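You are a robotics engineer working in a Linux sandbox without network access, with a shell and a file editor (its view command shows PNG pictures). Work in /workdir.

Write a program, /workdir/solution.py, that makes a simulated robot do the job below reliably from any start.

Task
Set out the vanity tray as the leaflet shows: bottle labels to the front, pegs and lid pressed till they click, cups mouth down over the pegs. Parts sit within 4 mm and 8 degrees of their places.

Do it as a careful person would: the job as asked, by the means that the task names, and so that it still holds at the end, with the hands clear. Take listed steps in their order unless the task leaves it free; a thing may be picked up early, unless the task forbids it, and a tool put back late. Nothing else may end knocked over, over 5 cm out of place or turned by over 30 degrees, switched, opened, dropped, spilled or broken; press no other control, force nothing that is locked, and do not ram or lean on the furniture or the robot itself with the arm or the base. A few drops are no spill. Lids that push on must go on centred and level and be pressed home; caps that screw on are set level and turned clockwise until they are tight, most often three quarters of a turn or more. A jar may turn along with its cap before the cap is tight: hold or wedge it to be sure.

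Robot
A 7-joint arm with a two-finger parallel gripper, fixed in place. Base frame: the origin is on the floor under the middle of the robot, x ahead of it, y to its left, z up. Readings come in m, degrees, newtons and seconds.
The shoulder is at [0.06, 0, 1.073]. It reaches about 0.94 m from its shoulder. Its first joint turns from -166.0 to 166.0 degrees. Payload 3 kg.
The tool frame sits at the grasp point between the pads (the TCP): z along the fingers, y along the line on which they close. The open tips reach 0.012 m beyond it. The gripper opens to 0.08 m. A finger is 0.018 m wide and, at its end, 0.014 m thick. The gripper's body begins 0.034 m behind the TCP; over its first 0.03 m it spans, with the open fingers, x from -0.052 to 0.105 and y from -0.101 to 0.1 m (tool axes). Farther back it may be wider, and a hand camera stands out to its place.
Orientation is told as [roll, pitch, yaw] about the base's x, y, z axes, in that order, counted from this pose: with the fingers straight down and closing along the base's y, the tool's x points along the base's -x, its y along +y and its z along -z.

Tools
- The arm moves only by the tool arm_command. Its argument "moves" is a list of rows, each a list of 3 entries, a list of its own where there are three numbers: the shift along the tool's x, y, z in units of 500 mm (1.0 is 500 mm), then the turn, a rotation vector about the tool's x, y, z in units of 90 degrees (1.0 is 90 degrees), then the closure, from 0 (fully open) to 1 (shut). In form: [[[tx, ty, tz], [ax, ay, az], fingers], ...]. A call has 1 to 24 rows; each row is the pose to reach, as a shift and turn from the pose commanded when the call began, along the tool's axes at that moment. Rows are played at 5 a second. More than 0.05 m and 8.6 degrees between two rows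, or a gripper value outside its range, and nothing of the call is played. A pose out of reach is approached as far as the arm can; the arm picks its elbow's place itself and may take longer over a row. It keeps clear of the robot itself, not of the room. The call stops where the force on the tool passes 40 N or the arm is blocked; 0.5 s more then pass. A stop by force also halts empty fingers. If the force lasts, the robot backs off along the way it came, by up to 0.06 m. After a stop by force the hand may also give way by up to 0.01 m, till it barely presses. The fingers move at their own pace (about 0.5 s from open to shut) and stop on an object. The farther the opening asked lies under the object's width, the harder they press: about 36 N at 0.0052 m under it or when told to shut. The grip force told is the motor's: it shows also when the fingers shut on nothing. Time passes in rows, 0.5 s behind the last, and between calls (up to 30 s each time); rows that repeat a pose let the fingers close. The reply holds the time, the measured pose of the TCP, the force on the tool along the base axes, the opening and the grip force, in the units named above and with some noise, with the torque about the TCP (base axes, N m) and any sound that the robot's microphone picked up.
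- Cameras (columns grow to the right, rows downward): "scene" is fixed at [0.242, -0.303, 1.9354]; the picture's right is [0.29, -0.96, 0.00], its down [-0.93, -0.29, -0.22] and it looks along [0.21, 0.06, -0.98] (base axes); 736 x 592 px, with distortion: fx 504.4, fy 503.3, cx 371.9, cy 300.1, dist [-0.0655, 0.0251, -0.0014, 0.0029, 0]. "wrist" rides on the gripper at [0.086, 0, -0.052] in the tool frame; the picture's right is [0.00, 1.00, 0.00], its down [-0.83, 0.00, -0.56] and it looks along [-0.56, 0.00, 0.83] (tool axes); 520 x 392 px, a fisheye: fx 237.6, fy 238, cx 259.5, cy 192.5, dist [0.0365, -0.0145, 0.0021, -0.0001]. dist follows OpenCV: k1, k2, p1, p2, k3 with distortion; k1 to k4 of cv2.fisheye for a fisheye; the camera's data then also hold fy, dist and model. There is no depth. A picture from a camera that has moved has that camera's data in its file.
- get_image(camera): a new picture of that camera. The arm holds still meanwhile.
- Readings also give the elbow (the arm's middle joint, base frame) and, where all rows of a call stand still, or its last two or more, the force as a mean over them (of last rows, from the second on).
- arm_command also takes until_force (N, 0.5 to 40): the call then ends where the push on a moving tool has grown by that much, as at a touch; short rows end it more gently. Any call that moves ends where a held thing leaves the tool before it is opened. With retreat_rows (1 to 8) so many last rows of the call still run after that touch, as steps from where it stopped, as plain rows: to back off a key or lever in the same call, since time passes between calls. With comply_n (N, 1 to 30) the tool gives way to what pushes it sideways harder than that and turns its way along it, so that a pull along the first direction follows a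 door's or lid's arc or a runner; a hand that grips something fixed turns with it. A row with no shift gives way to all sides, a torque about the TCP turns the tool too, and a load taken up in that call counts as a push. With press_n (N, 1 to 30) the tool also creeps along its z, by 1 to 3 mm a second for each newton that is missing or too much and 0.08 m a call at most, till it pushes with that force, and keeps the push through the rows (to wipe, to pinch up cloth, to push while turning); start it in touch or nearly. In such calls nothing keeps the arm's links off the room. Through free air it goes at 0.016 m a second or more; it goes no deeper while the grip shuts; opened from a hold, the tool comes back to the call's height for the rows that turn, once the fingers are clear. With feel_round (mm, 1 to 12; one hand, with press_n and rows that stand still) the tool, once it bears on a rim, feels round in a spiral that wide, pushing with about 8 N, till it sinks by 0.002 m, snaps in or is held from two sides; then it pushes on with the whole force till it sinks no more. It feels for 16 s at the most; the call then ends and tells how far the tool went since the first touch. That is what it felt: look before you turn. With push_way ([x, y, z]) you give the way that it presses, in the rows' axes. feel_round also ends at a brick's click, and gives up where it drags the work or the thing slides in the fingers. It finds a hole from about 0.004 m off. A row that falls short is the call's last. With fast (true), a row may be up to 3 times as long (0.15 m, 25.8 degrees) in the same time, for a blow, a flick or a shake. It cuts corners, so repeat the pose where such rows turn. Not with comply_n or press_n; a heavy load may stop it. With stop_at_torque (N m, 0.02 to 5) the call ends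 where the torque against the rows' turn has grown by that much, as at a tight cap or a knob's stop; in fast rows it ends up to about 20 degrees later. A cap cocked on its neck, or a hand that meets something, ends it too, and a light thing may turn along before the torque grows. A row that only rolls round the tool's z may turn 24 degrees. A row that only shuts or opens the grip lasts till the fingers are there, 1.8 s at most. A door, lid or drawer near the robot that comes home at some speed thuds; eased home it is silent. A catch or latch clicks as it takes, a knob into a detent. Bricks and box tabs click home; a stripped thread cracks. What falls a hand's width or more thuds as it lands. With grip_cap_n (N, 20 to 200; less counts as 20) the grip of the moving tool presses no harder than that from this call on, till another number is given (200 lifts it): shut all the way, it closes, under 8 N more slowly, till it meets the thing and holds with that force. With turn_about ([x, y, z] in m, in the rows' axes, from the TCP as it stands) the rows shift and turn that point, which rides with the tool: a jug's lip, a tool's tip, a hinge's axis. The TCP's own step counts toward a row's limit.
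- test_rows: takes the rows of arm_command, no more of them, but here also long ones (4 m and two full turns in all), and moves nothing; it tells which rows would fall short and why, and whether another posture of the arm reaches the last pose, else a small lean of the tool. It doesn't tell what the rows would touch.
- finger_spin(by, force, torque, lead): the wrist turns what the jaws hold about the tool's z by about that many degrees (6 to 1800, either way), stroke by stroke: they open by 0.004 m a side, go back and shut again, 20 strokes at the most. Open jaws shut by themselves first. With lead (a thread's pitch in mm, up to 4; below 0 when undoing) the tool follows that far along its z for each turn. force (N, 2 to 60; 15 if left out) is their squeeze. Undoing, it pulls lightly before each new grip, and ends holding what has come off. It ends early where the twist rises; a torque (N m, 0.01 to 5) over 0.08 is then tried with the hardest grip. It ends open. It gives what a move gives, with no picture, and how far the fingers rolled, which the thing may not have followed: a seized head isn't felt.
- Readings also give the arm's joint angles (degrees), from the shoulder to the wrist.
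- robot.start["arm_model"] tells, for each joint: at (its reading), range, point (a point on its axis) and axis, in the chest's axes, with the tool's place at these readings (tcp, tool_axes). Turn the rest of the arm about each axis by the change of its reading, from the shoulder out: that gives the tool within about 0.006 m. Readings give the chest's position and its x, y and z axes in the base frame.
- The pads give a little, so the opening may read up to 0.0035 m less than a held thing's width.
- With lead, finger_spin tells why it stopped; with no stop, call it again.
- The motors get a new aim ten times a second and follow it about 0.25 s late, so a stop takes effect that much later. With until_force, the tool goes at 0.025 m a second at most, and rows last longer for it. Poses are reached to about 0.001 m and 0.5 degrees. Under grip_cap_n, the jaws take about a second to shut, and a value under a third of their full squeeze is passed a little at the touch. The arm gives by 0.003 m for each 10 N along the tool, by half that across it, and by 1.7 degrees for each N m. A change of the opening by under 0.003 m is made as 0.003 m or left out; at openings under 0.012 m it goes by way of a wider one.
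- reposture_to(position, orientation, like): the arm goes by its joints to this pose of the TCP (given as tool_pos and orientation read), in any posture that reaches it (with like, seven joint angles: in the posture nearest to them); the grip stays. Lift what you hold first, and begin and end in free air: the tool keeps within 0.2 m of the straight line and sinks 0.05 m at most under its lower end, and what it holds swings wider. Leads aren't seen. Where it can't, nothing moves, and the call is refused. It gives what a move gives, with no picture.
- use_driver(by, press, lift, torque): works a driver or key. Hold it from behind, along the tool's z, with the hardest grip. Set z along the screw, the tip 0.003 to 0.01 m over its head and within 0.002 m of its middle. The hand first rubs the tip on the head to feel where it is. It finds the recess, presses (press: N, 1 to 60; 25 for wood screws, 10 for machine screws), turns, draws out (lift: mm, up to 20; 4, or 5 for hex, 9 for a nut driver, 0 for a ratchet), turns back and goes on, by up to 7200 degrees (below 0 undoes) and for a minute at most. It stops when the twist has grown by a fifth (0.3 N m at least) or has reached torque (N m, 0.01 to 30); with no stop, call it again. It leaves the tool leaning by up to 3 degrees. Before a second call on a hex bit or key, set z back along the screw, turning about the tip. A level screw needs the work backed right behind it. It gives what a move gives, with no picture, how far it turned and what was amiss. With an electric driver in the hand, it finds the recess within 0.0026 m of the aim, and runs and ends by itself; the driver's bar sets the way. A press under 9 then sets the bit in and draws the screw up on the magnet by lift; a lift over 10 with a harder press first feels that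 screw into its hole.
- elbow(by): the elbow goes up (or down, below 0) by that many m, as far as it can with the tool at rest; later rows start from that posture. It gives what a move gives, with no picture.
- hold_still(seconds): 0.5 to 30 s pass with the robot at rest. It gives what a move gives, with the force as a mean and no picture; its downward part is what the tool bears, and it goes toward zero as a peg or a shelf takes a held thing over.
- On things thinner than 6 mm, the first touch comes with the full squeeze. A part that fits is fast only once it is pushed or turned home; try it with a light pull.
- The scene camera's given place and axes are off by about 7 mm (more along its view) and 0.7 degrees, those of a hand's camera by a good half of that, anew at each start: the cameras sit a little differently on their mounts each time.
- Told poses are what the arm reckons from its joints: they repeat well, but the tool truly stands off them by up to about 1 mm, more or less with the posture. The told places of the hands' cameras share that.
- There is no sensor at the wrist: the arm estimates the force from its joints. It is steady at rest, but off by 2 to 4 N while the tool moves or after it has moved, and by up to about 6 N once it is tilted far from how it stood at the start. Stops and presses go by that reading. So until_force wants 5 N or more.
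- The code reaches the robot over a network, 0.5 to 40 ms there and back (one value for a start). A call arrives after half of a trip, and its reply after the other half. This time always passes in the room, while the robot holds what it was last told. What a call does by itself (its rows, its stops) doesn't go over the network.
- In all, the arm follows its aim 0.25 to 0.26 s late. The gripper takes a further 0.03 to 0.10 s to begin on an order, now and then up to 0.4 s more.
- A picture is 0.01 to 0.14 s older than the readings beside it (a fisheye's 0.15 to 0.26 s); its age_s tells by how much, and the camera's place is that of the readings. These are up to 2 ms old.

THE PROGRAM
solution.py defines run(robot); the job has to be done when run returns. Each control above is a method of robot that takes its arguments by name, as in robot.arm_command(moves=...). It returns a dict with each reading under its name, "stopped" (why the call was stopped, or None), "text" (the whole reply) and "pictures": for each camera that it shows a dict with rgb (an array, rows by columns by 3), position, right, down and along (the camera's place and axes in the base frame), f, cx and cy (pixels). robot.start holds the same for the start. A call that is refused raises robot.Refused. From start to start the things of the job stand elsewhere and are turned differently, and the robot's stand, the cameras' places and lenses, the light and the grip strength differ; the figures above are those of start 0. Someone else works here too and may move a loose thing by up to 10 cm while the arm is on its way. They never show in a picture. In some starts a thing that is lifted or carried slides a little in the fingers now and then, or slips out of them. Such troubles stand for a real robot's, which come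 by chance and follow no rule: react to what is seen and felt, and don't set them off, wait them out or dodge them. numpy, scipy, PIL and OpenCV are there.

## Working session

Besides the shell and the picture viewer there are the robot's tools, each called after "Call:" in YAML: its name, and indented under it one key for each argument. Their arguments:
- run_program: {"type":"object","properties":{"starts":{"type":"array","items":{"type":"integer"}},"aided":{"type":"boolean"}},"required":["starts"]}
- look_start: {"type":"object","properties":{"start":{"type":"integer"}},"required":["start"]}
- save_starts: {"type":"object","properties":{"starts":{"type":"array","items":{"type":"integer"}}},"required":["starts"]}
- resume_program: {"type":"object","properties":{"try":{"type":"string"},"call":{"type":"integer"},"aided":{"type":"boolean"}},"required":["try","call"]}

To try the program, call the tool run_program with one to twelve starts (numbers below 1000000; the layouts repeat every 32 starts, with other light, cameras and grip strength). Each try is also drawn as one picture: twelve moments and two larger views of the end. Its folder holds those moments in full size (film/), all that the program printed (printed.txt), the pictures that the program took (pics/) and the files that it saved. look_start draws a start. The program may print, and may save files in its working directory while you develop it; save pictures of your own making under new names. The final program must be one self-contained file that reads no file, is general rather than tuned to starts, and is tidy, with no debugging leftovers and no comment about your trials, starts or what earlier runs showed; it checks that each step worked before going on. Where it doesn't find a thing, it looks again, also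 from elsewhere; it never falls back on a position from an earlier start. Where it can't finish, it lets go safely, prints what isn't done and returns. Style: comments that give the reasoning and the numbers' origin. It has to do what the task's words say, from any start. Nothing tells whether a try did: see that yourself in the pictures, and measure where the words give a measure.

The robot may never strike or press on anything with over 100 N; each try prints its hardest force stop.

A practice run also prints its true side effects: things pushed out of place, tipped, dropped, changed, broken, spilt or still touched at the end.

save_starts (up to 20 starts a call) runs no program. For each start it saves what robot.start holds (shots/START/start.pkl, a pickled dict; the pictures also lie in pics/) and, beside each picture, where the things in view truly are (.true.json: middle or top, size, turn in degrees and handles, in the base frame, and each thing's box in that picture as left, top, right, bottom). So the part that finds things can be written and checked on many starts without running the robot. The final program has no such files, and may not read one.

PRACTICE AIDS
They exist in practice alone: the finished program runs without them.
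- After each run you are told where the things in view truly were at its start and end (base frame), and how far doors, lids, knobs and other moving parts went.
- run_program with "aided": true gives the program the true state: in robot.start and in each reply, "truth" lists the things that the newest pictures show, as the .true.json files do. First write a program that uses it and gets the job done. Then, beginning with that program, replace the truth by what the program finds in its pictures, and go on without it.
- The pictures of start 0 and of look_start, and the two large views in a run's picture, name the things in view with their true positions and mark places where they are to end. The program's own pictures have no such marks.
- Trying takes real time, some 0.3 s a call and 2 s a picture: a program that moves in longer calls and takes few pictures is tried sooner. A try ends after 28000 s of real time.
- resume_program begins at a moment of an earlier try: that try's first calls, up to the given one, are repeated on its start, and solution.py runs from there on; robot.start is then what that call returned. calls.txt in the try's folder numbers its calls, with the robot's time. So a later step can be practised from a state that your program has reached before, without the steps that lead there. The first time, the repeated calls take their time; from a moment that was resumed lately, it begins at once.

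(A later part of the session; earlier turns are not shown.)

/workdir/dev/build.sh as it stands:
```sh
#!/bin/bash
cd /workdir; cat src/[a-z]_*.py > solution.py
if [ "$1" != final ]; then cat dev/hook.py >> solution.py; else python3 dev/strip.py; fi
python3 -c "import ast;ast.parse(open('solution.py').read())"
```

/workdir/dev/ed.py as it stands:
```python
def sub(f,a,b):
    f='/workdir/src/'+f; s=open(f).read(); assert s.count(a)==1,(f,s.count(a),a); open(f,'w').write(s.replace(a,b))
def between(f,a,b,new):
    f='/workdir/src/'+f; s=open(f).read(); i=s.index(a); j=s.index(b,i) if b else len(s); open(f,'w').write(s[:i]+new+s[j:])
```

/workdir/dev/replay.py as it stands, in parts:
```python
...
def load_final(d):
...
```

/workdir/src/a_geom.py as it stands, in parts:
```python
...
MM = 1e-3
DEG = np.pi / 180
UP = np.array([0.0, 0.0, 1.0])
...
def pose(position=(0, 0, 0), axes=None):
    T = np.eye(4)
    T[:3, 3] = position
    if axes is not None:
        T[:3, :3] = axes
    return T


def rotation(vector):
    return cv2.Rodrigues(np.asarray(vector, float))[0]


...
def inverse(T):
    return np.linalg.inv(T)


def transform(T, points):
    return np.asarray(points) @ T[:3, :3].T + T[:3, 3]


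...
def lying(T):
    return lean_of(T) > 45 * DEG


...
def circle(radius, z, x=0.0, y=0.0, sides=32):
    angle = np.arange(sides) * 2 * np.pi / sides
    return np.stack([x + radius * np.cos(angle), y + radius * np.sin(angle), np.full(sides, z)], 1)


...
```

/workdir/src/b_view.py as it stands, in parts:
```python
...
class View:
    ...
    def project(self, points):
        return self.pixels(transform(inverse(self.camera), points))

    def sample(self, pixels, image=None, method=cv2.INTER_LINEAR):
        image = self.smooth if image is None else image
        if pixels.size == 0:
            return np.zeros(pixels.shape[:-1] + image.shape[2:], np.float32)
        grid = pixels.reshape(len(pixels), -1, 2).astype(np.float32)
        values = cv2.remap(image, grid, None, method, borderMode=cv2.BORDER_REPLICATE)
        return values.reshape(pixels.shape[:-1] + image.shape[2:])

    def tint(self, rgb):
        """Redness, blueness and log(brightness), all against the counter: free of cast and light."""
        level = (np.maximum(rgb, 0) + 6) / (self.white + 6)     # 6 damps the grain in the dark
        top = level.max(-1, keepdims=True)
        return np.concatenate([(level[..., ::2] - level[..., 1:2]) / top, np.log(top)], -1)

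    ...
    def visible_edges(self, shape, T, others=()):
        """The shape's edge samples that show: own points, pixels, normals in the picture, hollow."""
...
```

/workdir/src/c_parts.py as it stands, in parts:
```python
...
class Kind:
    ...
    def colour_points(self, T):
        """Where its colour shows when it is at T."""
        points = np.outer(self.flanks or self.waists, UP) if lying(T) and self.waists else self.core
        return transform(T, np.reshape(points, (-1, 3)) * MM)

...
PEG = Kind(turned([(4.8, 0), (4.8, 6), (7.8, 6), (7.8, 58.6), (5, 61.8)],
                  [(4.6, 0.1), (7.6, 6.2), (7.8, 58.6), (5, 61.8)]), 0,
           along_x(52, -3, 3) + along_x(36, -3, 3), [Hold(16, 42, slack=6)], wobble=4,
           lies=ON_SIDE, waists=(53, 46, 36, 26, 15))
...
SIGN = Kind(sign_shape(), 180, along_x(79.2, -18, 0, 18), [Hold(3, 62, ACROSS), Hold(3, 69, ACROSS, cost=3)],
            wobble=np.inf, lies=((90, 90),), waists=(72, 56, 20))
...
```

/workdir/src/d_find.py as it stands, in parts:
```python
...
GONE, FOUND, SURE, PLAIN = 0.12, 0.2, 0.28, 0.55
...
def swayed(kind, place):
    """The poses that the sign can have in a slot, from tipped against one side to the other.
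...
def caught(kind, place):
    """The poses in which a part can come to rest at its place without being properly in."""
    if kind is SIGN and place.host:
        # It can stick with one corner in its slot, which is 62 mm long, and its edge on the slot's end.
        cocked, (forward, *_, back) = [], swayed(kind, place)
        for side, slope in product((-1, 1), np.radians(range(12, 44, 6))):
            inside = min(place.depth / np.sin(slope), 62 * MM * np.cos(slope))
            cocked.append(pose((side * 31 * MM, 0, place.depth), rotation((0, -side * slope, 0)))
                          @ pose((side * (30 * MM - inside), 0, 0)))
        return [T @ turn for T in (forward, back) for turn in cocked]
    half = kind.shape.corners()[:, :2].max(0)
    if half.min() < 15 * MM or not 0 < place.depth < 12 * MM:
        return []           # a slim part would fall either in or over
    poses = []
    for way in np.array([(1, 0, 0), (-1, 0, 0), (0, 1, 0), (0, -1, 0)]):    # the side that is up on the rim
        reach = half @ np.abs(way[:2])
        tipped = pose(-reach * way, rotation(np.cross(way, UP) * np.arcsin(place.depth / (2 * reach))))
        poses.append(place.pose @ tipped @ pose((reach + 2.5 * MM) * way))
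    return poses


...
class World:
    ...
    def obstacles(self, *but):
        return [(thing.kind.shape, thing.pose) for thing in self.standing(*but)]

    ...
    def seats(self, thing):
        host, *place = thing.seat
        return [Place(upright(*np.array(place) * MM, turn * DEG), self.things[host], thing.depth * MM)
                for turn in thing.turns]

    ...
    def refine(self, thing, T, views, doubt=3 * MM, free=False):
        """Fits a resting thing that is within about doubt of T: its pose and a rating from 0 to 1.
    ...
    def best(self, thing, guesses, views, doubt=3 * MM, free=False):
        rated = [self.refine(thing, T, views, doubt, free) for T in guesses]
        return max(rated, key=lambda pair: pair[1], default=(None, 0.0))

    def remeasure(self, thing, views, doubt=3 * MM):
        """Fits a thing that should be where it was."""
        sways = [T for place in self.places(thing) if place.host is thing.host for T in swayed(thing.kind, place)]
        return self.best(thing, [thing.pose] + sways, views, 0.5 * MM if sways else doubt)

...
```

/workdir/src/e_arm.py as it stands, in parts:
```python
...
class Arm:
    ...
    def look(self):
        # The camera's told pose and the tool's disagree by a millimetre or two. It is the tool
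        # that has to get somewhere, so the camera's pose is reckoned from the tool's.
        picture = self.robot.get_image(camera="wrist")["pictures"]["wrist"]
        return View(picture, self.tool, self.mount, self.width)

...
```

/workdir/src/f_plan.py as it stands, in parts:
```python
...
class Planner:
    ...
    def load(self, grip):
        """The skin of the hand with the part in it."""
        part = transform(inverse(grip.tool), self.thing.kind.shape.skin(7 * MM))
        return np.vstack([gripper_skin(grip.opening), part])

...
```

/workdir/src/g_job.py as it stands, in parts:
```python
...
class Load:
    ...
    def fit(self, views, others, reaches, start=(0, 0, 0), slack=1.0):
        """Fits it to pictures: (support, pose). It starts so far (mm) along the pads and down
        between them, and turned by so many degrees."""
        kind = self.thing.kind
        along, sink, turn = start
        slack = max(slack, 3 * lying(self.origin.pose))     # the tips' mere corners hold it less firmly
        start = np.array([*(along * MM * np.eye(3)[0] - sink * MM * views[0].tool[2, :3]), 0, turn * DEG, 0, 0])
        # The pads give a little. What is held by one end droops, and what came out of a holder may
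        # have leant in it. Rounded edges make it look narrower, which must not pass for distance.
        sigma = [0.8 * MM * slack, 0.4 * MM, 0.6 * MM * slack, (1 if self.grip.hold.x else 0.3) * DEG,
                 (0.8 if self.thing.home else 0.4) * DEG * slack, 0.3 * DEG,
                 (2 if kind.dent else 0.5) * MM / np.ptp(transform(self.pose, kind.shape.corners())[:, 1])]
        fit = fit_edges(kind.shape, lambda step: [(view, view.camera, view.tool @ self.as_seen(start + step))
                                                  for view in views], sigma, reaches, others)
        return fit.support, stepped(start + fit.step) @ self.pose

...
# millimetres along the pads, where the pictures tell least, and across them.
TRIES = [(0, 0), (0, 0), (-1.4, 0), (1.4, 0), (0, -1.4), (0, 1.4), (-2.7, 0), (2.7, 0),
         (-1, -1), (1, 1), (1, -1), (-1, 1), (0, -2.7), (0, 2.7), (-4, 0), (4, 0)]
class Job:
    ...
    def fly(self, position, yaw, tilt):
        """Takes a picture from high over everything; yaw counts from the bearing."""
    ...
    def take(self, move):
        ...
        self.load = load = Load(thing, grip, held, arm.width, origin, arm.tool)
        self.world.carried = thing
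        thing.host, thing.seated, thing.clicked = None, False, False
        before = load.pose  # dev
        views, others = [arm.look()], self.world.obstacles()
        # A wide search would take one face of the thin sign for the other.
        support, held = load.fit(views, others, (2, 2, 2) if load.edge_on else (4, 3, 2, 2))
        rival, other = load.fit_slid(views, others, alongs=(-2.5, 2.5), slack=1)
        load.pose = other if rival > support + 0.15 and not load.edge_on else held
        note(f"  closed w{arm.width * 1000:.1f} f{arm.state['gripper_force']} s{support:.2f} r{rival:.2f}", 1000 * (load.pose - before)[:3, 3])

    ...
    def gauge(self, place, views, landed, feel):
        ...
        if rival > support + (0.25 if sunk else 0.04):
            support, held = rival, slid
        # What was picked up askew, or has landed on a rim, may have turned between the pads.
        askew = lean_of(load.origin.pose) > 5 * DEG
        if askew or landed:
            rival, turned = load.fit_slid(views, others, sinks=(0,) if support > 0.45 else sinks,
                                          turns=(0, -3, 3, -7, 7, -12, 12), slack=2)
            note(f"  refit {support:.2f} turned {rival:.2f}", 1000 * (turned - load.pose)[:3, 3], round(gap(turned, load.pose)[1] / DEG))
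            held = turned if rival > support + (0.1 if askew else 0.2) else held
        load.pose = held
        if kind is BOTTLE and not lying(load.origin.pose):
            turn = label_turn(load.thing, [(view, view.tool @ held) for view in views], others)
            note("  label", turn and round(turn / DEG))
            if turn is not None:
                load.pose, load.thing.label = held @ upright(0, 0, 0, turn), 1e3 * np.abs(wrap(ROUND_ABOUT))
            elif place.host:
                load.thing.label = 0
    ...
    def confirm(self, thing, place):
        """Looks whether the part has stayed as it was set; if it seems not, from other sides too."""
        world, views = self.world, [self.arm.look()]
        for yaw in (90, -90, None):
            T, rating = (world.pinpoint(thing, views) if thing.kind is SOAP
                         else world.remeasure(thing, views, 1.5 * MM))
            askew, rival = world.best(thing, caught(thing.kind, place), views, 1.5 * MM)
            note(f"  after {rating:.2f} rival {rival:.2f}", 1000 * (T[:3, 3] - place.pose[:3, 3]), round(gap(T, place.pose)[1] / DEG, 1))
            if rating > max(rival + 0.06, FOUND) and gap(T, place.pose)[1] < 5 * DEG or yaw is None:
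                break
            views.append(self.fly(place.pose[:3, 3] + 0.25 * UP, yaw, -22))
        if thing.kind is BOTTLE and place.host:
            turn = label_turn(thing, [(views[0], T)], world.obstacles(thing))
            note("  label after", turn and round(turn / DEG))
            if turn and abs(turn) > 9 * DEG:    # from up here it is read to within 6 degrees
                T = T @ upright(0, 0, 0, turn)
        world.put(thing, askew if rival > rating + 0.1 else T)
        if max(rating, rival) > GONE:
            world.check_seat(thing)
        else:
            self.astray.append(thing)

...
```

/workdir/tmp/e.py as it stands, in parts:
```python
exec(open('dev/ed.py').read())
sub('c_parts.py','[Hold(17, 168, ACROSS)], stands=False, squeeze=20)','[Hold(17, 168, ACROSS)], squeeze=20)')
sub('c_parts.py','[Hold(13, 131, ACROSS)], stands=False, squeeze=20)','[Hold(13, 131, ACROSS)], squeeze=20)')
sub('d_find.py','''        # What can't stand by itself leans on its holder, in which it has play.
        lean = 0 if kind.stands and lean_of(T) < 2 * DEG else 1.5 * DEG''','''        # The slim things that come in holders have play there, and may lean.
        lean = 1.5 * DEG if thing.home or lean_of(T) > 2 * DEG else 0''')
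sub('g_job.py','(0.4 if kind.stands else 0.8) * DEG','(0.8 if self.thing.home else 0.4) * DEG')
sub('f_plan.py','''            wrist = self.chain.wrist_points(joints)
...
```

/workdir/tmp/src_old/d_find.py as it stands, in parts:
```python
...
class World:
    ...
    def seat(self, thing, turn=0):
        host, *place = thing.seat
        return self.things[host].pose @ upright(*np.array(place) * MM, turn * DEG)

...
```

```bash
cd /workdir; cat > /tmp/e1.py <<'EOF'
exec(open('dev/ed.py').read())
sub('g_job.py','''        slack = max(slack, 3 * lying(self.origin.pose))     # the tips' mere corners hold it less firmly
''','''        slack = max(slack, 3 * lying(self.origin.pose))     # the tips' mere corners hold it less firmly
        if self.edge_on:    # the pictures tell nothing of where it is along its face
            slack = 0
''')
sub('g_job.py','''        load.pose = other if rival > support + 0.15 and not load.edge_on else held
''','''        load.pose = other if rival > support + 0.15 and not load.edge_on else held
''')
sub('g_job.py','TRIES = [(0, 0), (0, 0), (-1.4, 0), (1.4, 0),','TRIES = [(0, 0), (0, 0), (1.4, 0), (-1.4, 0),')
sub('g_job.py','(0.1 if askew else 0.2)','(0.2 if not askew else 0.15 if kind is PEG else 0.1)')
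sub('d_find.py','''np.radians(range(12, 44, 6))''','''np.radians([9.8, 10.3, 10.8, 11.4, 12, 13.5, 15.5, 18, 24, 30, 36, 42])''')
sub('g_job.py','''        world, views = self.world, [self.arm.look()]
        for yaw in (90, -90, None):
''','''        world, views = self.world, [self.arm.look()]
        if thing.kind is SIGN and place.host:   # edge on, it looks much the same if it is cocked
            views = [self.fly(place.pose[:3, 3] + 0.26 * UP, 0, 0)]
        for yaw in (90, -90, None):
''')
sub('g_job.py','''        if max(rating, rival) > GONE:
''','''        if max(rating, rival) > (GONE if thing.clicked else FOUND):
''')
EOF
python3 /tmp/e1.py; dev/build.sh >/dev/null; cat dev/replay.py; timeout 500 python3 /tmp/s7.py; grep -h "after" runs/04[0-3]*/printed.txt | awk '{print $2}' | sort -n | head -40 | tr '\n' ' '; ls runs | tail -30
```

```text
exec(open('/workdir/dev/common.py').read())
def note(*a): pass
NOM=pose([0.086,0,-0.052],Rotation.from_matrix(np.transpose([[0,1,0],[-0.829,0,-0.559],[-0.559,0,0.829]])).as_matrix())
def load_final(d):
    calls=[int(l.split()[0]) for l in open(d+'/calls.txt') if 'get_image' in l]
    fs=sorted(glob.glob(d+'/pics/*_wrist.png'),key=lambda f:int(os.path.basename(f).split('_')[0]))
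    by=dict(zip(calls,fs[len(fs)-len(calls):]))
    class A: mount=NOM.copy()
    def view(c,width=0.08):
        f=by[c]; p=json.load(open(f[:-4]+'.json')); p['rgb']=cv2.imread(f)[:,:,::-1].copy()
        told=pose(p['position'],Rotation.from_matrix(np.transpose([p['right'],p['down'],p['along']])).as_matrix())
        return View(p,told@inverse(NOM),A.mount,width)
    job=Job.__new__(Job); job.arm=A; job.world=World()
    views=[view(c) for c in calls[:6]]
    out=unit(views[0].eye*[1,1,0])[:2]; bearing=np.arctan2(out[1],out[0])
    search=Search(views[:1],upright(*0.5*out,COUNTER,bearing),(1.0,1.2),5*MM)
    for T in search.candidates(job.world.tray,3):
        T,fit=fit_pose(TRAY.shape,T,views[:1],[0.01,0.01,0.01,0.01,0.01,0.05],(5,3,2))
        if fit.support>0.6: break
    job.world.tray.pose=upright(*T[:2,3],COUNTER,yaw_of(T))
    job.calibrate(views,5*MM); A.mount[:3,3]=place_by_pads(views); job.calibrate(views,0)
    return job.world,view,calls
1 0.13 [0.3 0.4 0. ] 0.15361300976644357
2 0.09 [-0.3  0.   0. ] 0.5782248096986112
3 0.16 [0.9 0.7 0. ] 0.3855582783369164
['tray', 'leaflet', 'rack', 'peg block', 'left peg', 'right peg', 'left cup', 'right cup', 'jar', 'lid', 'caddy', 'yellow carton', 'pink carton', 'orange kit', 'comb', 'teal kit', 'dispenser', 'dish', 'soap', 'shampoo', 'conditioner', 'shower gel', 'body lotion', 'sign']
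22 left cup 0.70 right cu 0.82 jar 0.00 lid 0.55 caddy 0.11 yellow c 0.80 pink car 0.84 orange k 0.89 comb 0.65 teal kit 0.63 dispense 0.65 dish 0.63 soap 0.70 shampoo 0.78 conditio 0.87 shower g 0.80 body lot 0.91 sign 0.47
    sign 0.58 caught 0.45 new 0.42 0.01
23 left cup 0.42 right cu 0.48 jar 0.00 lid 0.52 caddy 0.05 yellow c 0.79 pink car 0.75 orange k 0.83 comb 0.51 teal kit 0.36 dispense 0.62 dish 0.62 soap 0.50 shampoo 0.82 conditio 0.71 shower g 0.70 body lot 0.72 sign 0.42
    sign 0.55 caught 0.35 new 0.32 0.01
24 left cup 0.63 right cu 0.67 jar 0.00 lid 0.58 caddy 0.00 yellow c 0.84 pink car 0.75 orange k 0.80 comb 0.60 teal kit 0.94 dispense 0.41 dish 0.69 soap 0.54 shampoo 0.76 conditio 0.84 shower g 0.66 body lot 0.83 sign 0.62
    sign 0.77 caught 0.37 new 0.33 0.01
25 left cup 0.10 right cu 0.70 jar 0.00 lid 0.56 caddy 0.07 yellow c 0.88 pink car 0.81 orange k 0.78 comb 0.46 teal kit 0.00 dispense 0.22 dish 0.41 soap 0.54 shampoo 0.81 conditio 0.83 shower g 0.63 body lot 0.82 sign 0.55
    sign 0.68 caught 0.37 new 0.35 0.01
26 left cup 0.65 right cu 0.71 jar 0.00 lid 0.44 caddy 0.02 yellow c 0.72 pink car 0.76 orange k 0.77 comb 0.52 teal kit 0.73 dispense 0.51 dish 0.67 soap 0.60 shampoo 0.77 conditio 0.85 shower g 0.70 body lot 0.86 sign 0.51
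    sign 0.57 caught 0.36 new 0.34 0.01
27 left cup 0.69 right cu 0.81 jar 0.00 lid 0.54 caddy 0.15 yellow c 0.82 pink car 0.77 orange k 0.38 comb 0.56 teal kit 0.69 dispense 0.67 dish 0.62 soap 0.54 shampoo 0.83 conditio 0.92 shower g 0.67 body lot 0.84 sign 0.43
    sign 0.46 caught 0.39 new 0.42 0.01
28 left cup 0.63 right cu 0.66 jar 0.00 lid 0.52 caddy 0.08 yellow c 0.78 pink car 0.81 orange k 0.76 comb 0.57 teal kit 0.80 dispense 0.58 dish 0.64 soap 0.65 shampoo 0.77 conditio 0.86 shower g 0.76 body lot 0.86 sign 0.46
    sign 0.6 caught 0.29 new 0.28 0.01
29 left cup 0.69 right cu 0.74 jar 0.00 lid 0.53 caddy 0.04 yellow c 0.92 pink car 0.80 orange k 0.76 comb 0.61 teal kit 0.95 dispense 0.39 dish 0.65 soap 0.60 shampoo 0.82 conditio 0.90 shower g 0.68 body lot 0.84 sign 0.58
    sign 0.71 caught 0.41 new 0.4 0.01
30 left cup 0.62 right cu 0.65 jar 0.00 lid 0.40 caddy 0.13 yellow c 0.63 pink car 0.57 orange k 0.71 comb 0.57 teal kit 0.00 dispense 0.45 dish 0.49 soap 0.35 shampoo 0.68 conditio 0.76 shower g 0.53 body lot 0.77 sign 0.52
    sign 0.68 caught 0.41 new 0.44 0.01
31 left cup 0.62 right cu 0.59 jar 0.00 lid 0.43 caddy 0.10 yellow c 0.87 pink car 0.81 orange k 0.80 comb 0.51 teal kit 0.00 dispense 0.55 dish 0.63 soap 0.56 shampoo 0.79 conditio 0.91 shower g 0.63 body lot 0.86 sign 0.46
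    sign 0.65 caught 0.4 new 0.4 0.01
041_start192
041_start193
041_start194
041_start195
041_start196
041_start197
041_start199
041_start200
041_start203
041_start204
041_start205
041_start209
042_start224
042_start226
042_start229
042_start235
043_start224
043_start226
043_start229
043_start235
044_start22
044_start23
044_start24
044_start25
044_start26
044_start27
044_start28
044_start29
044_start30
044_start31
```

```bash
cd /workdir; sed -n '/^def make_things/,$p' src/c_parts.py; grep -n "^SIGN" -B2 -A8 src/c_parts.py; grep -n "sign" runs/044_start27/*.txt | head; cat > /tmp/s12.py <<'EOF'
exec(open('/workdir/dev/replay.py').read())
np.set_printoptions(precision=1,suppress=True,linewidth=200)
def seat_all(W,names=None):
    for t in W.things.values():
        if t.seat and (names is None or t.name in names):
            t.pose=W.seats(t)[0].pose; t.host=W.things[t.seat[0]]; t.seated=True; t.clicked=True
ims=[]
for s in (27,23):
    W,view,calls=load_final('runs/044_start%d'%s); seat_all(W)
    v=view(calls[-1],0.03)
    T,r=W.refine(W.tray,W.tray.pose,[v],1.5*MM); v.camera=W.tray.pose@inverse(T)@v.camera
    th=W.things['sign']; place=W.seats(th)[0]
    T1,r1=W.remeasure(th,[v],1.5*MM); T2,r2=W.best(th,caught(SIGN,place),[v],1.5*MM)
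    print(s,r1,r2,(inverse(place.pose)@T2)[:3,3]*1000,Rotation.from_matrix((inverse(place.pose)@T2)[:3,:3]).as_rotvec()/DEG)
    f=sorted(glob.glob('runs/044_start%d/pics/*_wrist.png'%s),key=lambda f:int(os.path.basename(f).split('_')[0]))[-1]
    im=cv2.imread(f); c=v.project(transform(place.pose,np.array([[0,0,0.035]])))[0][0].astype(int); K=6
    big=cv2.resize(im,None,fx=K,fy=K,interpolation=cv2.INTER_CUBIC); raw=big.copy()
    for T,col in ((T1,(0,0,255)),(T2,(0,255,0))):
        pts=v.visible_edges(SIGN.shape,T,W.obstacles(th))[0]
        px=v.project(pts)[0]
        for p in px: cv2.circle(big,tuple(((p+0.5)*K).astype(int)),1,col,-1)
    x0,y0=max(c[0]-55,0)*K,max(c[1]-45,0)*K
    ims.append(np.hstack([b[y0:y0+90*K,x0:x0+110*K] for b in (raw,big)]))
cv2.imwrite('/tmp/a.png',np.vstack(ims))
EOF
python3 /tmp/s12.py
```

```text
def make_things():
    """The furniture, and then the parts in the leaflet's order."""
    any_way, either = tuple(range(0, 360, 15)), (0, 180)

    def on_tray(x, y, z=TRAY_FLOOR):
        return "tray", x, y, z

    def in_caddy(name, kind, colour, home=None):
        return Thing(name, kind, colour, home and ("rack", home, 5),
                     ("caddy", *CELLS[name][:2], CELL_FLOOR), CADDY_TOP - CELL_FLOOR, either)

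    sides = list(zip(("left", "right"), (-25, 25), PEG_X))
    bottles = [("shampoo", (0.35, -0.33, -0.1), [(37.7, 52)]), ("conditioner", WHITE, [(37.5, 50)]),
               ("shower gel", (-0.36, -0.32, -0.4), [(40, 45), (34.5, 21)]),
               ("body lotion", (-0.21, 0.32, -0.2), [(39.7, 28), (34.5, 37)])]
    return {thing.name: thing for thing in [
        Thing("tray", TRAY), Thing("leaflet", LEAFLET, (0.03, -0.06, -0.9)),
        Thing("rack", RACK, (0.2, -0.24, -0.3)), Thing("peg block", BLOCK, (0.19, -0.2, -0.42)),
        *[Thing(f"{side} peg", PEG, (0.2, -0.5, -0.45), ("peg block", home, 14),
                on_tray(x, BACK_ROW, 4), 6, any_way, clicks=True) for side, home, x in sides],
        *[Thing(f"{side} cup", CUP, WHITE, seat=on_tray(x, BACK_ROW), turns=any_way, covers=f"{side} peg")
          for side, _, x in sides],
        Thing("jar", JAR, (-0.1, -0.06, -0.6), seat=on_tray(22.9, BACK_ROW), turns=any_way),
        Thing("lid", LID, (0.2, -0.21, -0.36), None, ("jar", 0, 0, 47.5), 7.5, any_way, clicks=True),
        Thing("caddy", CADDY, BLACK, seat=on_tray(-74, BACK_ROW)),
        in_caddy("yellow carton", CARTON, YELLOW),
        in_caddy("pink carton", CARTON, (0.25, 0.05, -0.12)),
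        # With both kits beside it, in the rack or in the caddy, the hand can't get down to the comb.
        in_caddy("orange kit", KIT, (0.37, -0.3, -0.12), home=51),
        in_caddy("comb", COMB, (-0.06, -0.03, -0.6), home=85),
        in_caddy("teal kit", KIT, (-0.5, 0.12, -0.3), home=125),
        Thing("dispenser", DISPENSER, BLACK, seat=on_tray(-174, BACK_ROW)),
        Thing("dish", DISH, WHITE, seat=on_tray(-164, FRONT_ROW), turns=either),
        Thing("soap", SOAP, (0.12, 0.26, -0.2), None, ("dish", 0, 0, DISH_FLOOR), DISH_TOP - DISH_FLOOR, either),
        *[Thing(name, BOTTLE, colour, seat=on_tray(x, FRONT_ROW), lines=[(49.7, 37), *title, (27, 25)])
          for (name, colour, title), x in zip(bottles, BOTTLE_X)],
        Thing("sign", SIGN, (0.03, -0.09, -0.15), ("rack", -112, 5), on_tray(*SLOT))]}
204-               Hold(20, 68, (60, 120), spare=4, cost=2), Hold(20, 68, final=False)],
205-              lies=ON_SIDE, waists=(76, 54, 34, 14), flanks=(76, 70, 12))
206:SIGN = Kind(sign_shape(), 180, along_x(79.2, -18, 0, 18), [Hold(3, 62, ACROSS), Hold(3, 69, ACROSS, cost=3)],
207-            wobble=np.inf, lies=((90, 90),), waists=(72, 56, 20))
208-
209-
210-@dataclass(eq=False)
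211-class Thing:
212-    name: str
213-    kind: Kind
214-    colour: tuple = None    # as View.tint gives it
runs/044_start27/printed.txt:1:sign: the sign does not go in.
runs/044_start27/printed.txt:2:While putting the sign back: the sign does not go in.
27 0.46118453 0.38777703 [-3.  -0.9  5. ] [-7.7  9.8 -0.6]
23 0.54545087 0.34715706 [7.8 0.5 5.5] [ 9.8 -9.8 -1. ]
```

View /tmp/a.png

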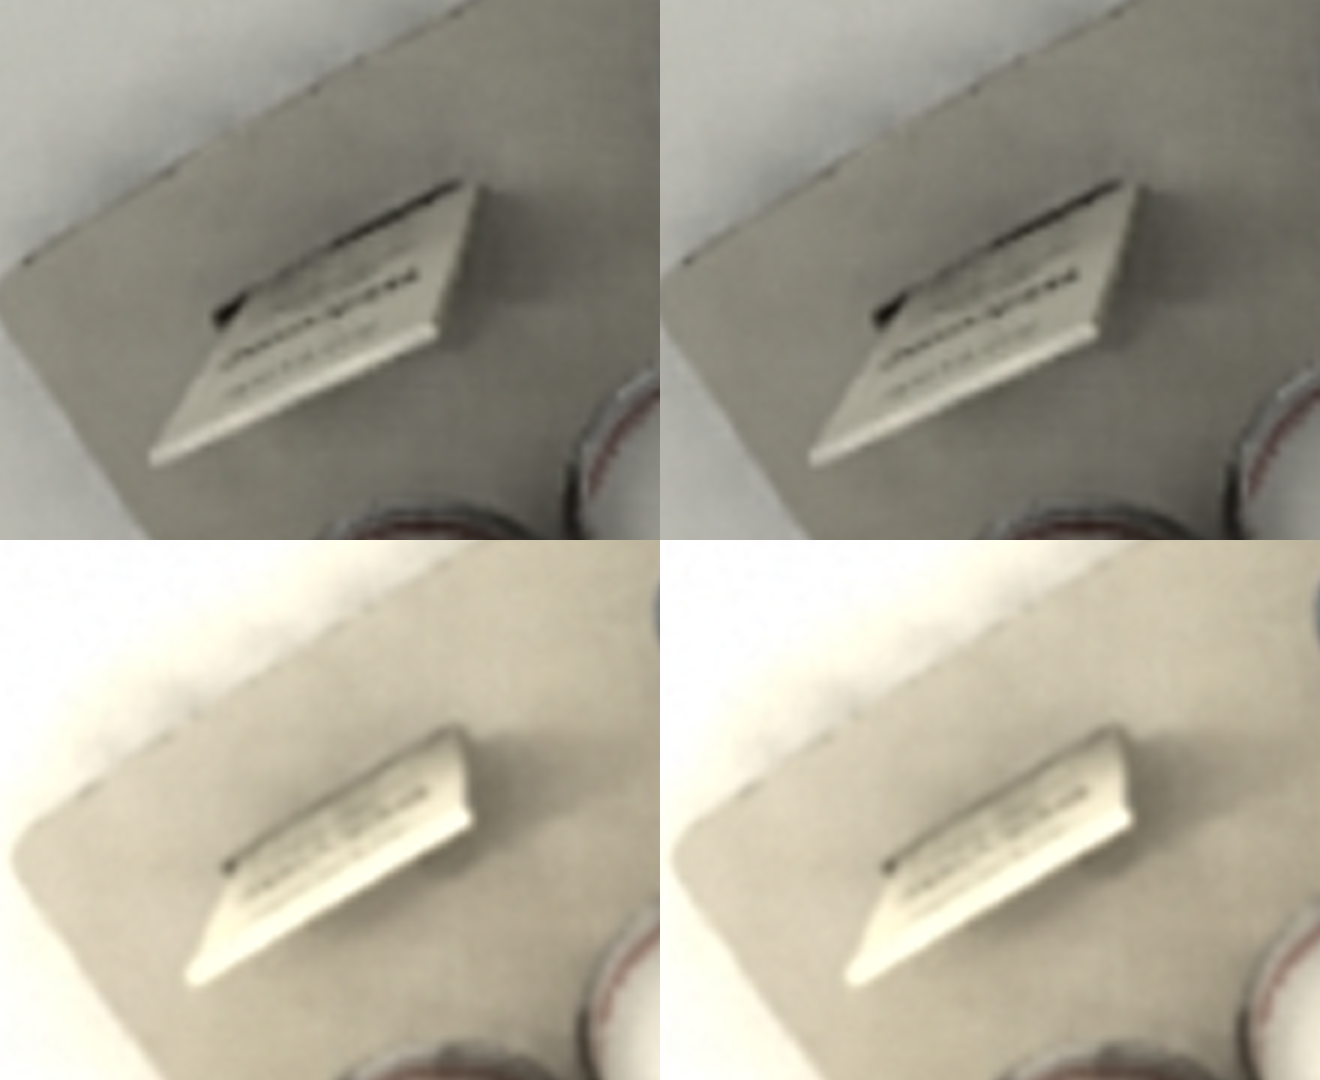

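```bash
cd /workdir; grep -n "def visible_edges" -A22 src/b_view.py; grep -n "def project" -A14 src/b_view.py; grep -n "def sign_shape" -A10 src/c_parts.py; grep -n "def fit_edges" -A52 src/d_find.py src/b_view.py | head -80; grep -n SLOT src/c_parts.py
```

```text
75:    def visible_edges(self, shape, T, others=()):
76-        """The shape's edge samples that show: own points, pixels, normals in the picture, hollow."""
77-        eye = transform(inverse(T), self.eye)
78-        points, tangents, hollow = shape.edges(eye)
79-        keep = ~shape.hides(eye, points, -0.4 * MM)
80-        keep[keep] = self.clear(transform(T, points[keep]), others)
81-        points, tangents, hollow = points[keep], tangents[keep], hollow[keep]
82-        pixels = self.project(transform(T, points))[0]
83-        along = unit(self.project(transform(T, points + 0.5 * MM * tangents))[0] - pixels)
84-        # Rims run anticlockwise seen from above, so this normal points out of the hollow.
85-        return points, pixels, along[:, ::-1] * [-1, 1], hollow
86-
87-    def steps(self, pixels, normals, hollow, reach):
88-        """Seeks a step in colour within reach of each pixel, along its normal: (offset, strength).
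89-
90-        Strength runs from 0 (no more than grain) to 1 (a clear edge)."""
91-        across = np.arange(-reach - 1, reach + 1.01, 0.5)
92-        along = normals[:, ::-1] * [1, -1]
93-        grid = (pixels[:, None, None] + across[:, None, None] * normals[:, None, None]
94-                + np.array([-1.5, 0, 1.5])[:, None] * along[:, None, None])
95-        profile = self.sample(grid, method=cv2.INTER_CUBIC).mean(2)
96-        slope = profile[:, 2:] - profile[:, :-2]
97-        size = np.where(hollow[:, None], slope.mean(2), np.sqrt((slope ** 2).mean(2)))
47:    def project(self, points):
48-        return self.pixels(transform(inverse(self.camera), points))
49-
50-    def sample(self, pixels, image=None, method=cv2.INTER_LINEAR):
51-        image = self.smooth if image is None else image
52-        if pixels.size == 0:
53-            return np.zeros(pixels.shape[:-1] + image.shape[2:], np.float32)
54-        grid = pixels.reshape(len(pixels), -1, 2).astype(np.float32)
55-        values = cv2.remap(image, grid, None, method, borderMode=cv2.BORDER_REPLICATE)
56-        return values.reshape(pixels.shape[:-1] + image.shape[2:])
57-
58-    def tint(self, rgb):
59-        """Redness, blueness and log(brightness), all against the counter: free of cast and light."""
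60-        level = (np.maximum(rgb, 0) + 6) / (self.white + 6)     # 6 damps the grain in the dark
61-        top = level.max(-1, keepdims=True)
76:def sign_shape():
77-    shape = Shape().box(59.2, 3, 79.6, foot=0.4)    # its rounded edges make it look smaller than it is
78-    for x in (-30, 30):     # seen edge on, as it is in the hand, only its ends tell where it is
79-        for z in (0, 80):
80-            shape.line((x, -1.5, z), (x, 1.5, z), spare=0.9, spacing=0.7)
81-    return shape
82-
83-
84-def dish_shape():
85-    shape = Shape().rounded_box(82, 56.2, 22.4, (3.1, 6.5, 1.7), spacing=3)
86-    shape.outline(rectangle(67.6, 45.4, 22.4), spare=5).outline(rectangle(61, 38.5, 14.6), spare=4)
src/b_view.py:123:def fit_edges(shape, placing, sigma, reaches, others=()):
src/b_view.py-124-    """Finds the numbers that lay the shape's edges on those in the pictures.
src/b_view.py-125-
src/b_view.py-126-    placing(numbers) gives a (view, camera pose, shape pose) for each picture; sigma tells how far
src/b_view.py-127-    each number may be from zero; reaches are the search widths in pixels, one for each round."""
src/b_view.py-128-    sigma = np.array(sigma, float)
src/b_view.py-129-    free = np.flatnonzero(sigma > 0)
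src/b_view.py-130-    step = np.zeros(len(sigma))
src/b_view.py-131-    for reach in reaches:
src/b_view.py-132-        matches, strengths = [], []
src/b_view.py-133-        for view, camera, T in placing(step):
src/b_view.py-134-            # Seen from a camera that has moved, the shape is as if it had moved the other way.
src/b_view.py-135-            points, pixels, normals, hollow = view.visible_edges(
src/b_view.py-136-                shape, view.camera @ inverse(camera) @ T, others)
src/b_view.py-137-            offset, strength = view.steps(pixels, normals, hollow, reach)
src/b_view.py-138-            matches.append((points, normals, (pixels * normals).sum(1) + offset))
src/b_view.py-139-            strengths.append(strength)
src/b_view.py-140-        strength = np.concatenate(strengths)
src/b_view.py-141-
src/b_view.py-142-        def misses(numbers):
src/b_view.py-143-            return np.concatenate([
src/b_view.py-144-                (view.pixels(transform(inverse(camera) @ T, points))[0] * normals).sum(1) - found
src/b_view.py-145-                for (view, camera, T), (points, normals, found) in zip(placing(numbers), matches)])
src/b_view.py-146-
src/b_view.py-147-        miss = misses(step)
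src/b_view.py-148-        probes = np.diag(0.01 * sigma)[free]
src/b_view.py-149-        jacobian = np.stack([(misses(step + probe) - miss) / 0.01 for probe in probes], 1)
src/b_view.py-150-        change = np.zeros(len(free))
src/b_view.py-151-        for width in np.geomspace(0.6 * reach, max(0.2 * reach, 0.45), 6):
src/b_view.py-152-            weight = strength / (1 + ((miss + jacobian @ change) / width) ** 2) ** 2
src/b_view.py-153-            # Neighbouring samples err alike, so each counts as if it were 1 pixel uncertain.
src/b_view.py-154-            normal = jacobian.T @ (jacobian * weight[:, None]) + np.eye(len(free))
src/b_view.py-155-            change = -np.linalg.solve(normal, jacobian.T @ (weight * miss) + step[free] / sigma[free])
src/b_view.py-156-        step[free] += change * sigma[free]
src/b_view.py-157-    agree = strength * (np.abs(miss + jacobian @ change) < 0.8)
src/b_view.py-158-    return Fit(step, agree.sum() / max(len(agree), 1), len(agree))
src/b_view.py-159-
src/b_view.py-160-
src/b_view.py-161-def fit_pose(shape, T, views, sigma, reaches, others=()):
src/b_view.py-162-    """Refines the pose of a shape at rest; sigma is for shifts and turns in the base's axes."""
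src/b_view.py-163-    def placing(step):
src/b_view.py-164-        moved = nudged(T, step)
src/b_view.py-165-        return [(view, view.camera, moved) for view in views]
src/b_view.py-166-
src/b_view.py-167-    fit = fit_edges(shape, placing, sigma, reaches, others)
src/b_view.py-168-    return nudged(T, fit.step), fit
14:BACK_ROW, FRONT_ROW, SLOT = 40.1, -49.7, (144.1, -54.6)
30:                                (62, 4.7, *SLOT)]:
285:        Thing("sign", SIGN, (0.03, -0.09, -0.15), ("rack", -112, 5), on_tray(*SLOT))]}
```

```bash
cd /workdir; sed -i 's/px=v.project(pts)\[0\]/px=v.project(transform(T,pts))[0]/; s/,1,col,-1)/,2,col,-1)/' /tmp/s12.py; python3 /tmp/s12.py
```

```text
27 0.46118453 0.38777703 [-3.  -0.9  5. ] [-7.7  9.8 -0.6]
23 0.54545087 0.34715706 [7.8 0.5 5.5] [ 9.8 -9.8 -1. ]
```

View /tmp/a.png

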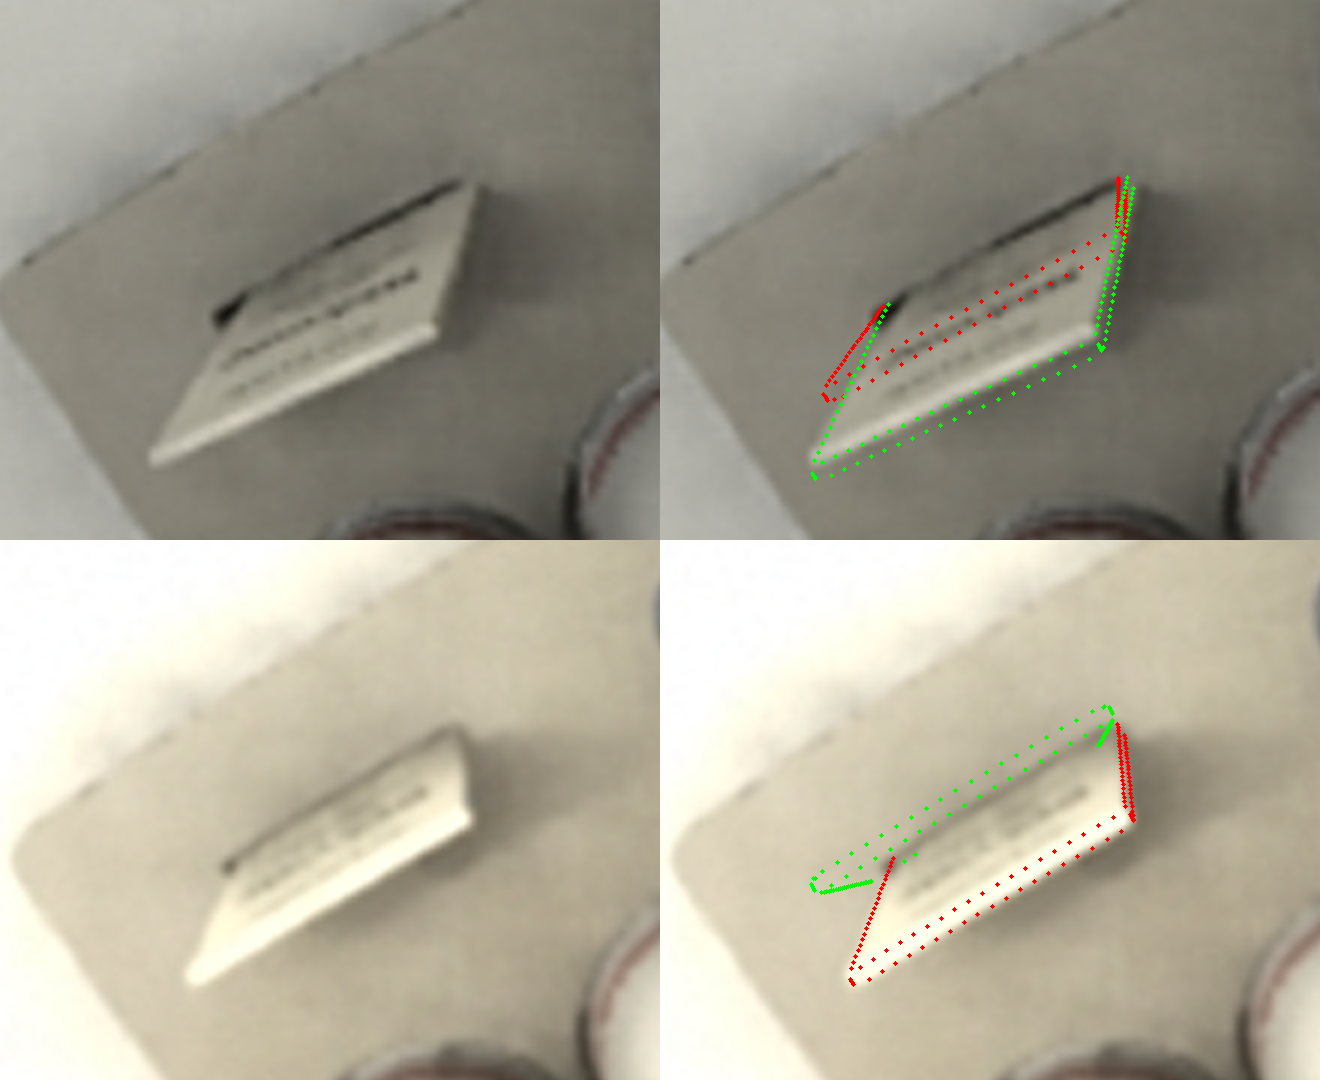

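```bash
cd /workdir; cat > /tmp/s13.py <<'EOF'
exec(open('/workdir/dev/replay.py').read())
np.set_printoptions(precision=1,suppress=True,linewidth=200)
def seat_all(W,names=None):
    for t in W.things.values():
        if t.seat and (names is None or t.name in names):
            t.pose=W.seats(t)[0].pose; t.host=W.things[t.seat[0]]; t.seated=True; t.clicked=True
def c2(kind,place,sw):
    cocked=[]
    for side,inside in product((-1,1),np.arange(59,14,-4)*MM):
        cocked.append(pose((side*31*MM,0,place.depth),rotation((0,-side*np.arcsin(place.depth/inside),0)))@pose((side*(30*MM-inside),0,0)))
    return [T@c for T in sw for c in cocked]
for s in (27,23,22,26,30):
    W,view,calls=load_final('runs/044_start%d'%s); seat_all(W)
    v=view(calls[-1],0.03)
    T,r=W.refine(W.tray,W.tray.pose,[v],1.5*MM); v.camera=W.tray.pose@inverse(T)@v.camera
    th=W.things['sign']; place=W.seats(th)[0]
    T1,r1=W.remeasure(th,[v],1.5*MM)
    sw=swayed(SIGN,place); print(len(sw))
    col=[v.tint(v.sample(v.project(SIGN.colour_points(T))[0])).mean(0).round(2).tolist() for T in [T1]]
    for name,ss in (('all2',sw[::2]),('ends',[sw[i] for i in (0,2,4,-5,-3,-1)])):
        t0=time.time(); T2,r2=W.best(th,c2(SIGN,place,ss),[v],1.5*MM)
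        print(s,name,'%.2f %.2f'%(r1,r2),(inverse(place.pose)@T2)[:3,3]*1000,Rotation.from_matrix((inverse(place.pose)@T2)[:3,:3]).as_rotvec()/DEG,'%.1fs'%(time.time()-t0),col,v.tint(v.sample(v.project(SIGN.colour_points(T2))[0])).mean(0).round(2).tolist())
EOF
python3 /tmp/s13.py; grep -n "def colour_match" -A18 src/d_find.py
```

```text
19
27 all2 0.46 0.66 [ 2.  -0.3  5.1] [  2.7 -10.1  -0.2] 3.6s [[0.019999999552965164, -0.05999999865889549, -0.3100000023841858]] [0.019999999552965164, -0.05999999865889549, -0.3700000047683716]
27 ends 0.46 0.62 [-5.8  1.5  5.5] [-3.7 10.8 -0.3] 2.1s [[0.019999999552965164, -0.05999999865889549, -0.3100000023841858]] [0.019999999552965164, -0.03999999910593033, -0.019999999552965164]
19
23 all2 0.55 0.70 [ 2.6 -0.8  5.1] [-0.5 -9.3  0.1] 3.6s [[0.009999999776482582, -0.07999999821186066, -0.019999999552965164]] [0.03999999910593033, -0.11999999731779099, -0.07999999821186066]
23 ends 0.55 0.50 [3.  0.5 5.1] [ 5.4 -8.9 -0.5] 2.2s [[0.009999999776482582, -0.07999999821186066, -0.019999999552965164]] [0.03999999910593033, -0.12999999523162842, -0.2800000011920929]
19
22 all2 0.58 0.77 [1.5 1.6 5.1] [ 1.1 -9.8 -0.1] 3.6s [[0.009999999776482582, -0.03999999910593033, -0.019999999552965164]] [0.019999999552965164, -0.05000000074505806, -0.11999999731779099]
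22 ends 0.58 0.47 [ 2.6 -0.1  5.1] [ 4.6 -9.1 -0.4] 2.1s [[0.009999999776482582, -0.03999999910593033, -0.019999999552965164]] [0.029999999329447746, -0.05999999865889549, -0.3400000035762787]
19
26 all2 0.57 0.78 [1.9 1.8 5.1] [ 1.1 -8.9 -0.1] 3.6s [[0.009999999776482582, -0.03999999910593033, -0.05000000074505806]] [0.019999999552965164, -0.07000000029802322, -0.1599999964237213]
26 ends 0.57 0.53 [ 2.9 -0.   5.1] [ 5.1 -8.6 -0.5] 2.1s [[0.009999999776482582, -0.03999999910593033, -0.05000000074505806]] [0.029999999329447746, -0.07000000029802322, -0.3799999952316284]
19
30 all2 0.68 0.63 [1.8 2.3 5.1] [ 3.3 -8.6 -0.3] 3.5s [[0.009999999776482582, -0.03999999910593033, 0.0]] [0.019999999552965164, -0.07000000029802322, -0.10000000149011612]
30 ends 0.68 0.51 [2.6 0.1 5.1] [ 6.2 -9.9 -0.5] 2.1s [[0.009999999776482582, -0.03999999910593033, 0.0]] [0.029999999329447746, -0.07000000029802322, -0.28999999165534973]
30:def colour_match(colour, points, views, others=()):
31-    """How well the pictures show this colour at these points."""
32-    tints = np.vstack([view.tints_at(points[view.clear(points, others)]) for view in views])
33-    return likeness(tints, colour).mean() if len(tints) else 0.0
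34-
35-
36-class Search:
37-    """Seeks things on a patch of the counter.
38-
39-    The pictures are laid on level planes. On the plane at the height of a thing's top, that top
40-    shows in its true form and in the same place in all of them, while everything else blurs."""
41-
42-    def __init__(self, views, frame, size, cell, others=()):
43-        self.views, self.frame, self.cell, self.others = views, frame, cell, list(others)
44-        x, y = (np.arange(-side / 2, side / 2, cell) for side in size)
45-        self.grid = np.stack(np.meshgrid(x, y, 0.0), -1)[:, :, 0].astype(np.float32)
46-        self.planes = {}
47-        self.terrain = Terrain(self.others, frame[2, 3])
48-
```

```bash
cd /workdir; sed -n 1,30p src/d_find.py; sed -n 58,74p src/b_view.py; grep -n "def colour_points" -A14 src/c_parts.py; grep -h -A12 "^sign" runs/04[0-3]*/printed.txt | grep -E "after|hover" | head -40
```

```text
# ----------------------------------------------------------------------------------------------
# Finding things
# ----------------------------------------------------------------------------------------------

# Ratings. Things in their true places get 0.3 to 0.9, chance matches with other things seldom over 0.25.
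GONE, FOUND, SURE, PLAIN = 0.12, 0.2, 0.28, 0.55


def note(*words):
    print(*words)


def likeness(tints, colour):
    """From 0 to 1. Shade and gloss change brightness a lot, and strong colours more than pale ones."""
    spread = 0.075 + 0.1 * np.hypot(*colour[:2])
    apart = np.maximum(tints, np.float32([-1, -1, BLACK[2]])) - np.float32(colour)
    return np.exp(-0.5 * ((apart / np.float32([spread, spread, 0.55])) ** 2).sum(-1))


def hue_match(tints, colour):
    """From 0 to 1. It keeps what is merely grey, like the tray or a shadow, from passing for a pale colour."""
    hue = np.subtract(colour, WHITE)[:2]
    if np.linalg.norm(hue) < 0.055:
        return 1
    return np.clip(2 * (tints[..., :2] - WHITE[:2]) @ hue / (hue @ hue), 0.2, 1)


def colour_match(colour, points, views, others=()):
    def tint(self, rgb):
        """Redness, blueness and log(brightness), all against the counter: free of cast and light."""
        level = (np.maximum(rgb, 0) + 6) / (self.white + 6)     # 6 damps the grain in the dark
        top = level.max(-1, keepdims=True)
        return np.concatenate([(level[..., ::2] - level[..., 1:2]) / top, np.log(top)], -1)

    def tints_at(self, points):
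        return self.tint(self.sample(self.project(points)[0]))

    def clear(self, points, others=()):
        """Which points are in the picture with neither the robot nor the other things before them."""
        seen = self.project(points)[1]
        for shape, T, grow in [(s, T, 2 * MM) for s, T in self.own] + [(s, T, MM) for s, T in others]:
            back, index = inverse(T), np.flatnonzero(seen)
            seen[index] = ~shape.hides(transform(back, self.eye), transform(back, points[index]), grow)
        return seen

138:    def colour_points(self, T):
139-        """Where its colour shows when it is at T."""
140-        points = np.outer(self.flanks or self.waists, UP) if lying(T) and self.waists else self.core
141-        return transform(T, np.reshape(points, (-1, 3)) * MM)
142-
143-    def resting(self, tip=0, spin=0, level=0):
144-        """Its pose over the origin: spun about its axis, tipped towards x, and borne at this level (mm)."""
145-        T = pose(axes=rotation((0, tip * DEG, 0)) @ rotation(spin * DEG * UP))
146-        corners = transform(T, self.shape.corners())
147-        low, high = corners.min(0), corners.max(0)
148-        return shifted(T, (-(low[0] + high[0]) / 2, 0, level * MM - low[2]))
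149-
150-
151-def along_x(z, *places):
152-    return [(x, 0, z) for x in places]
```

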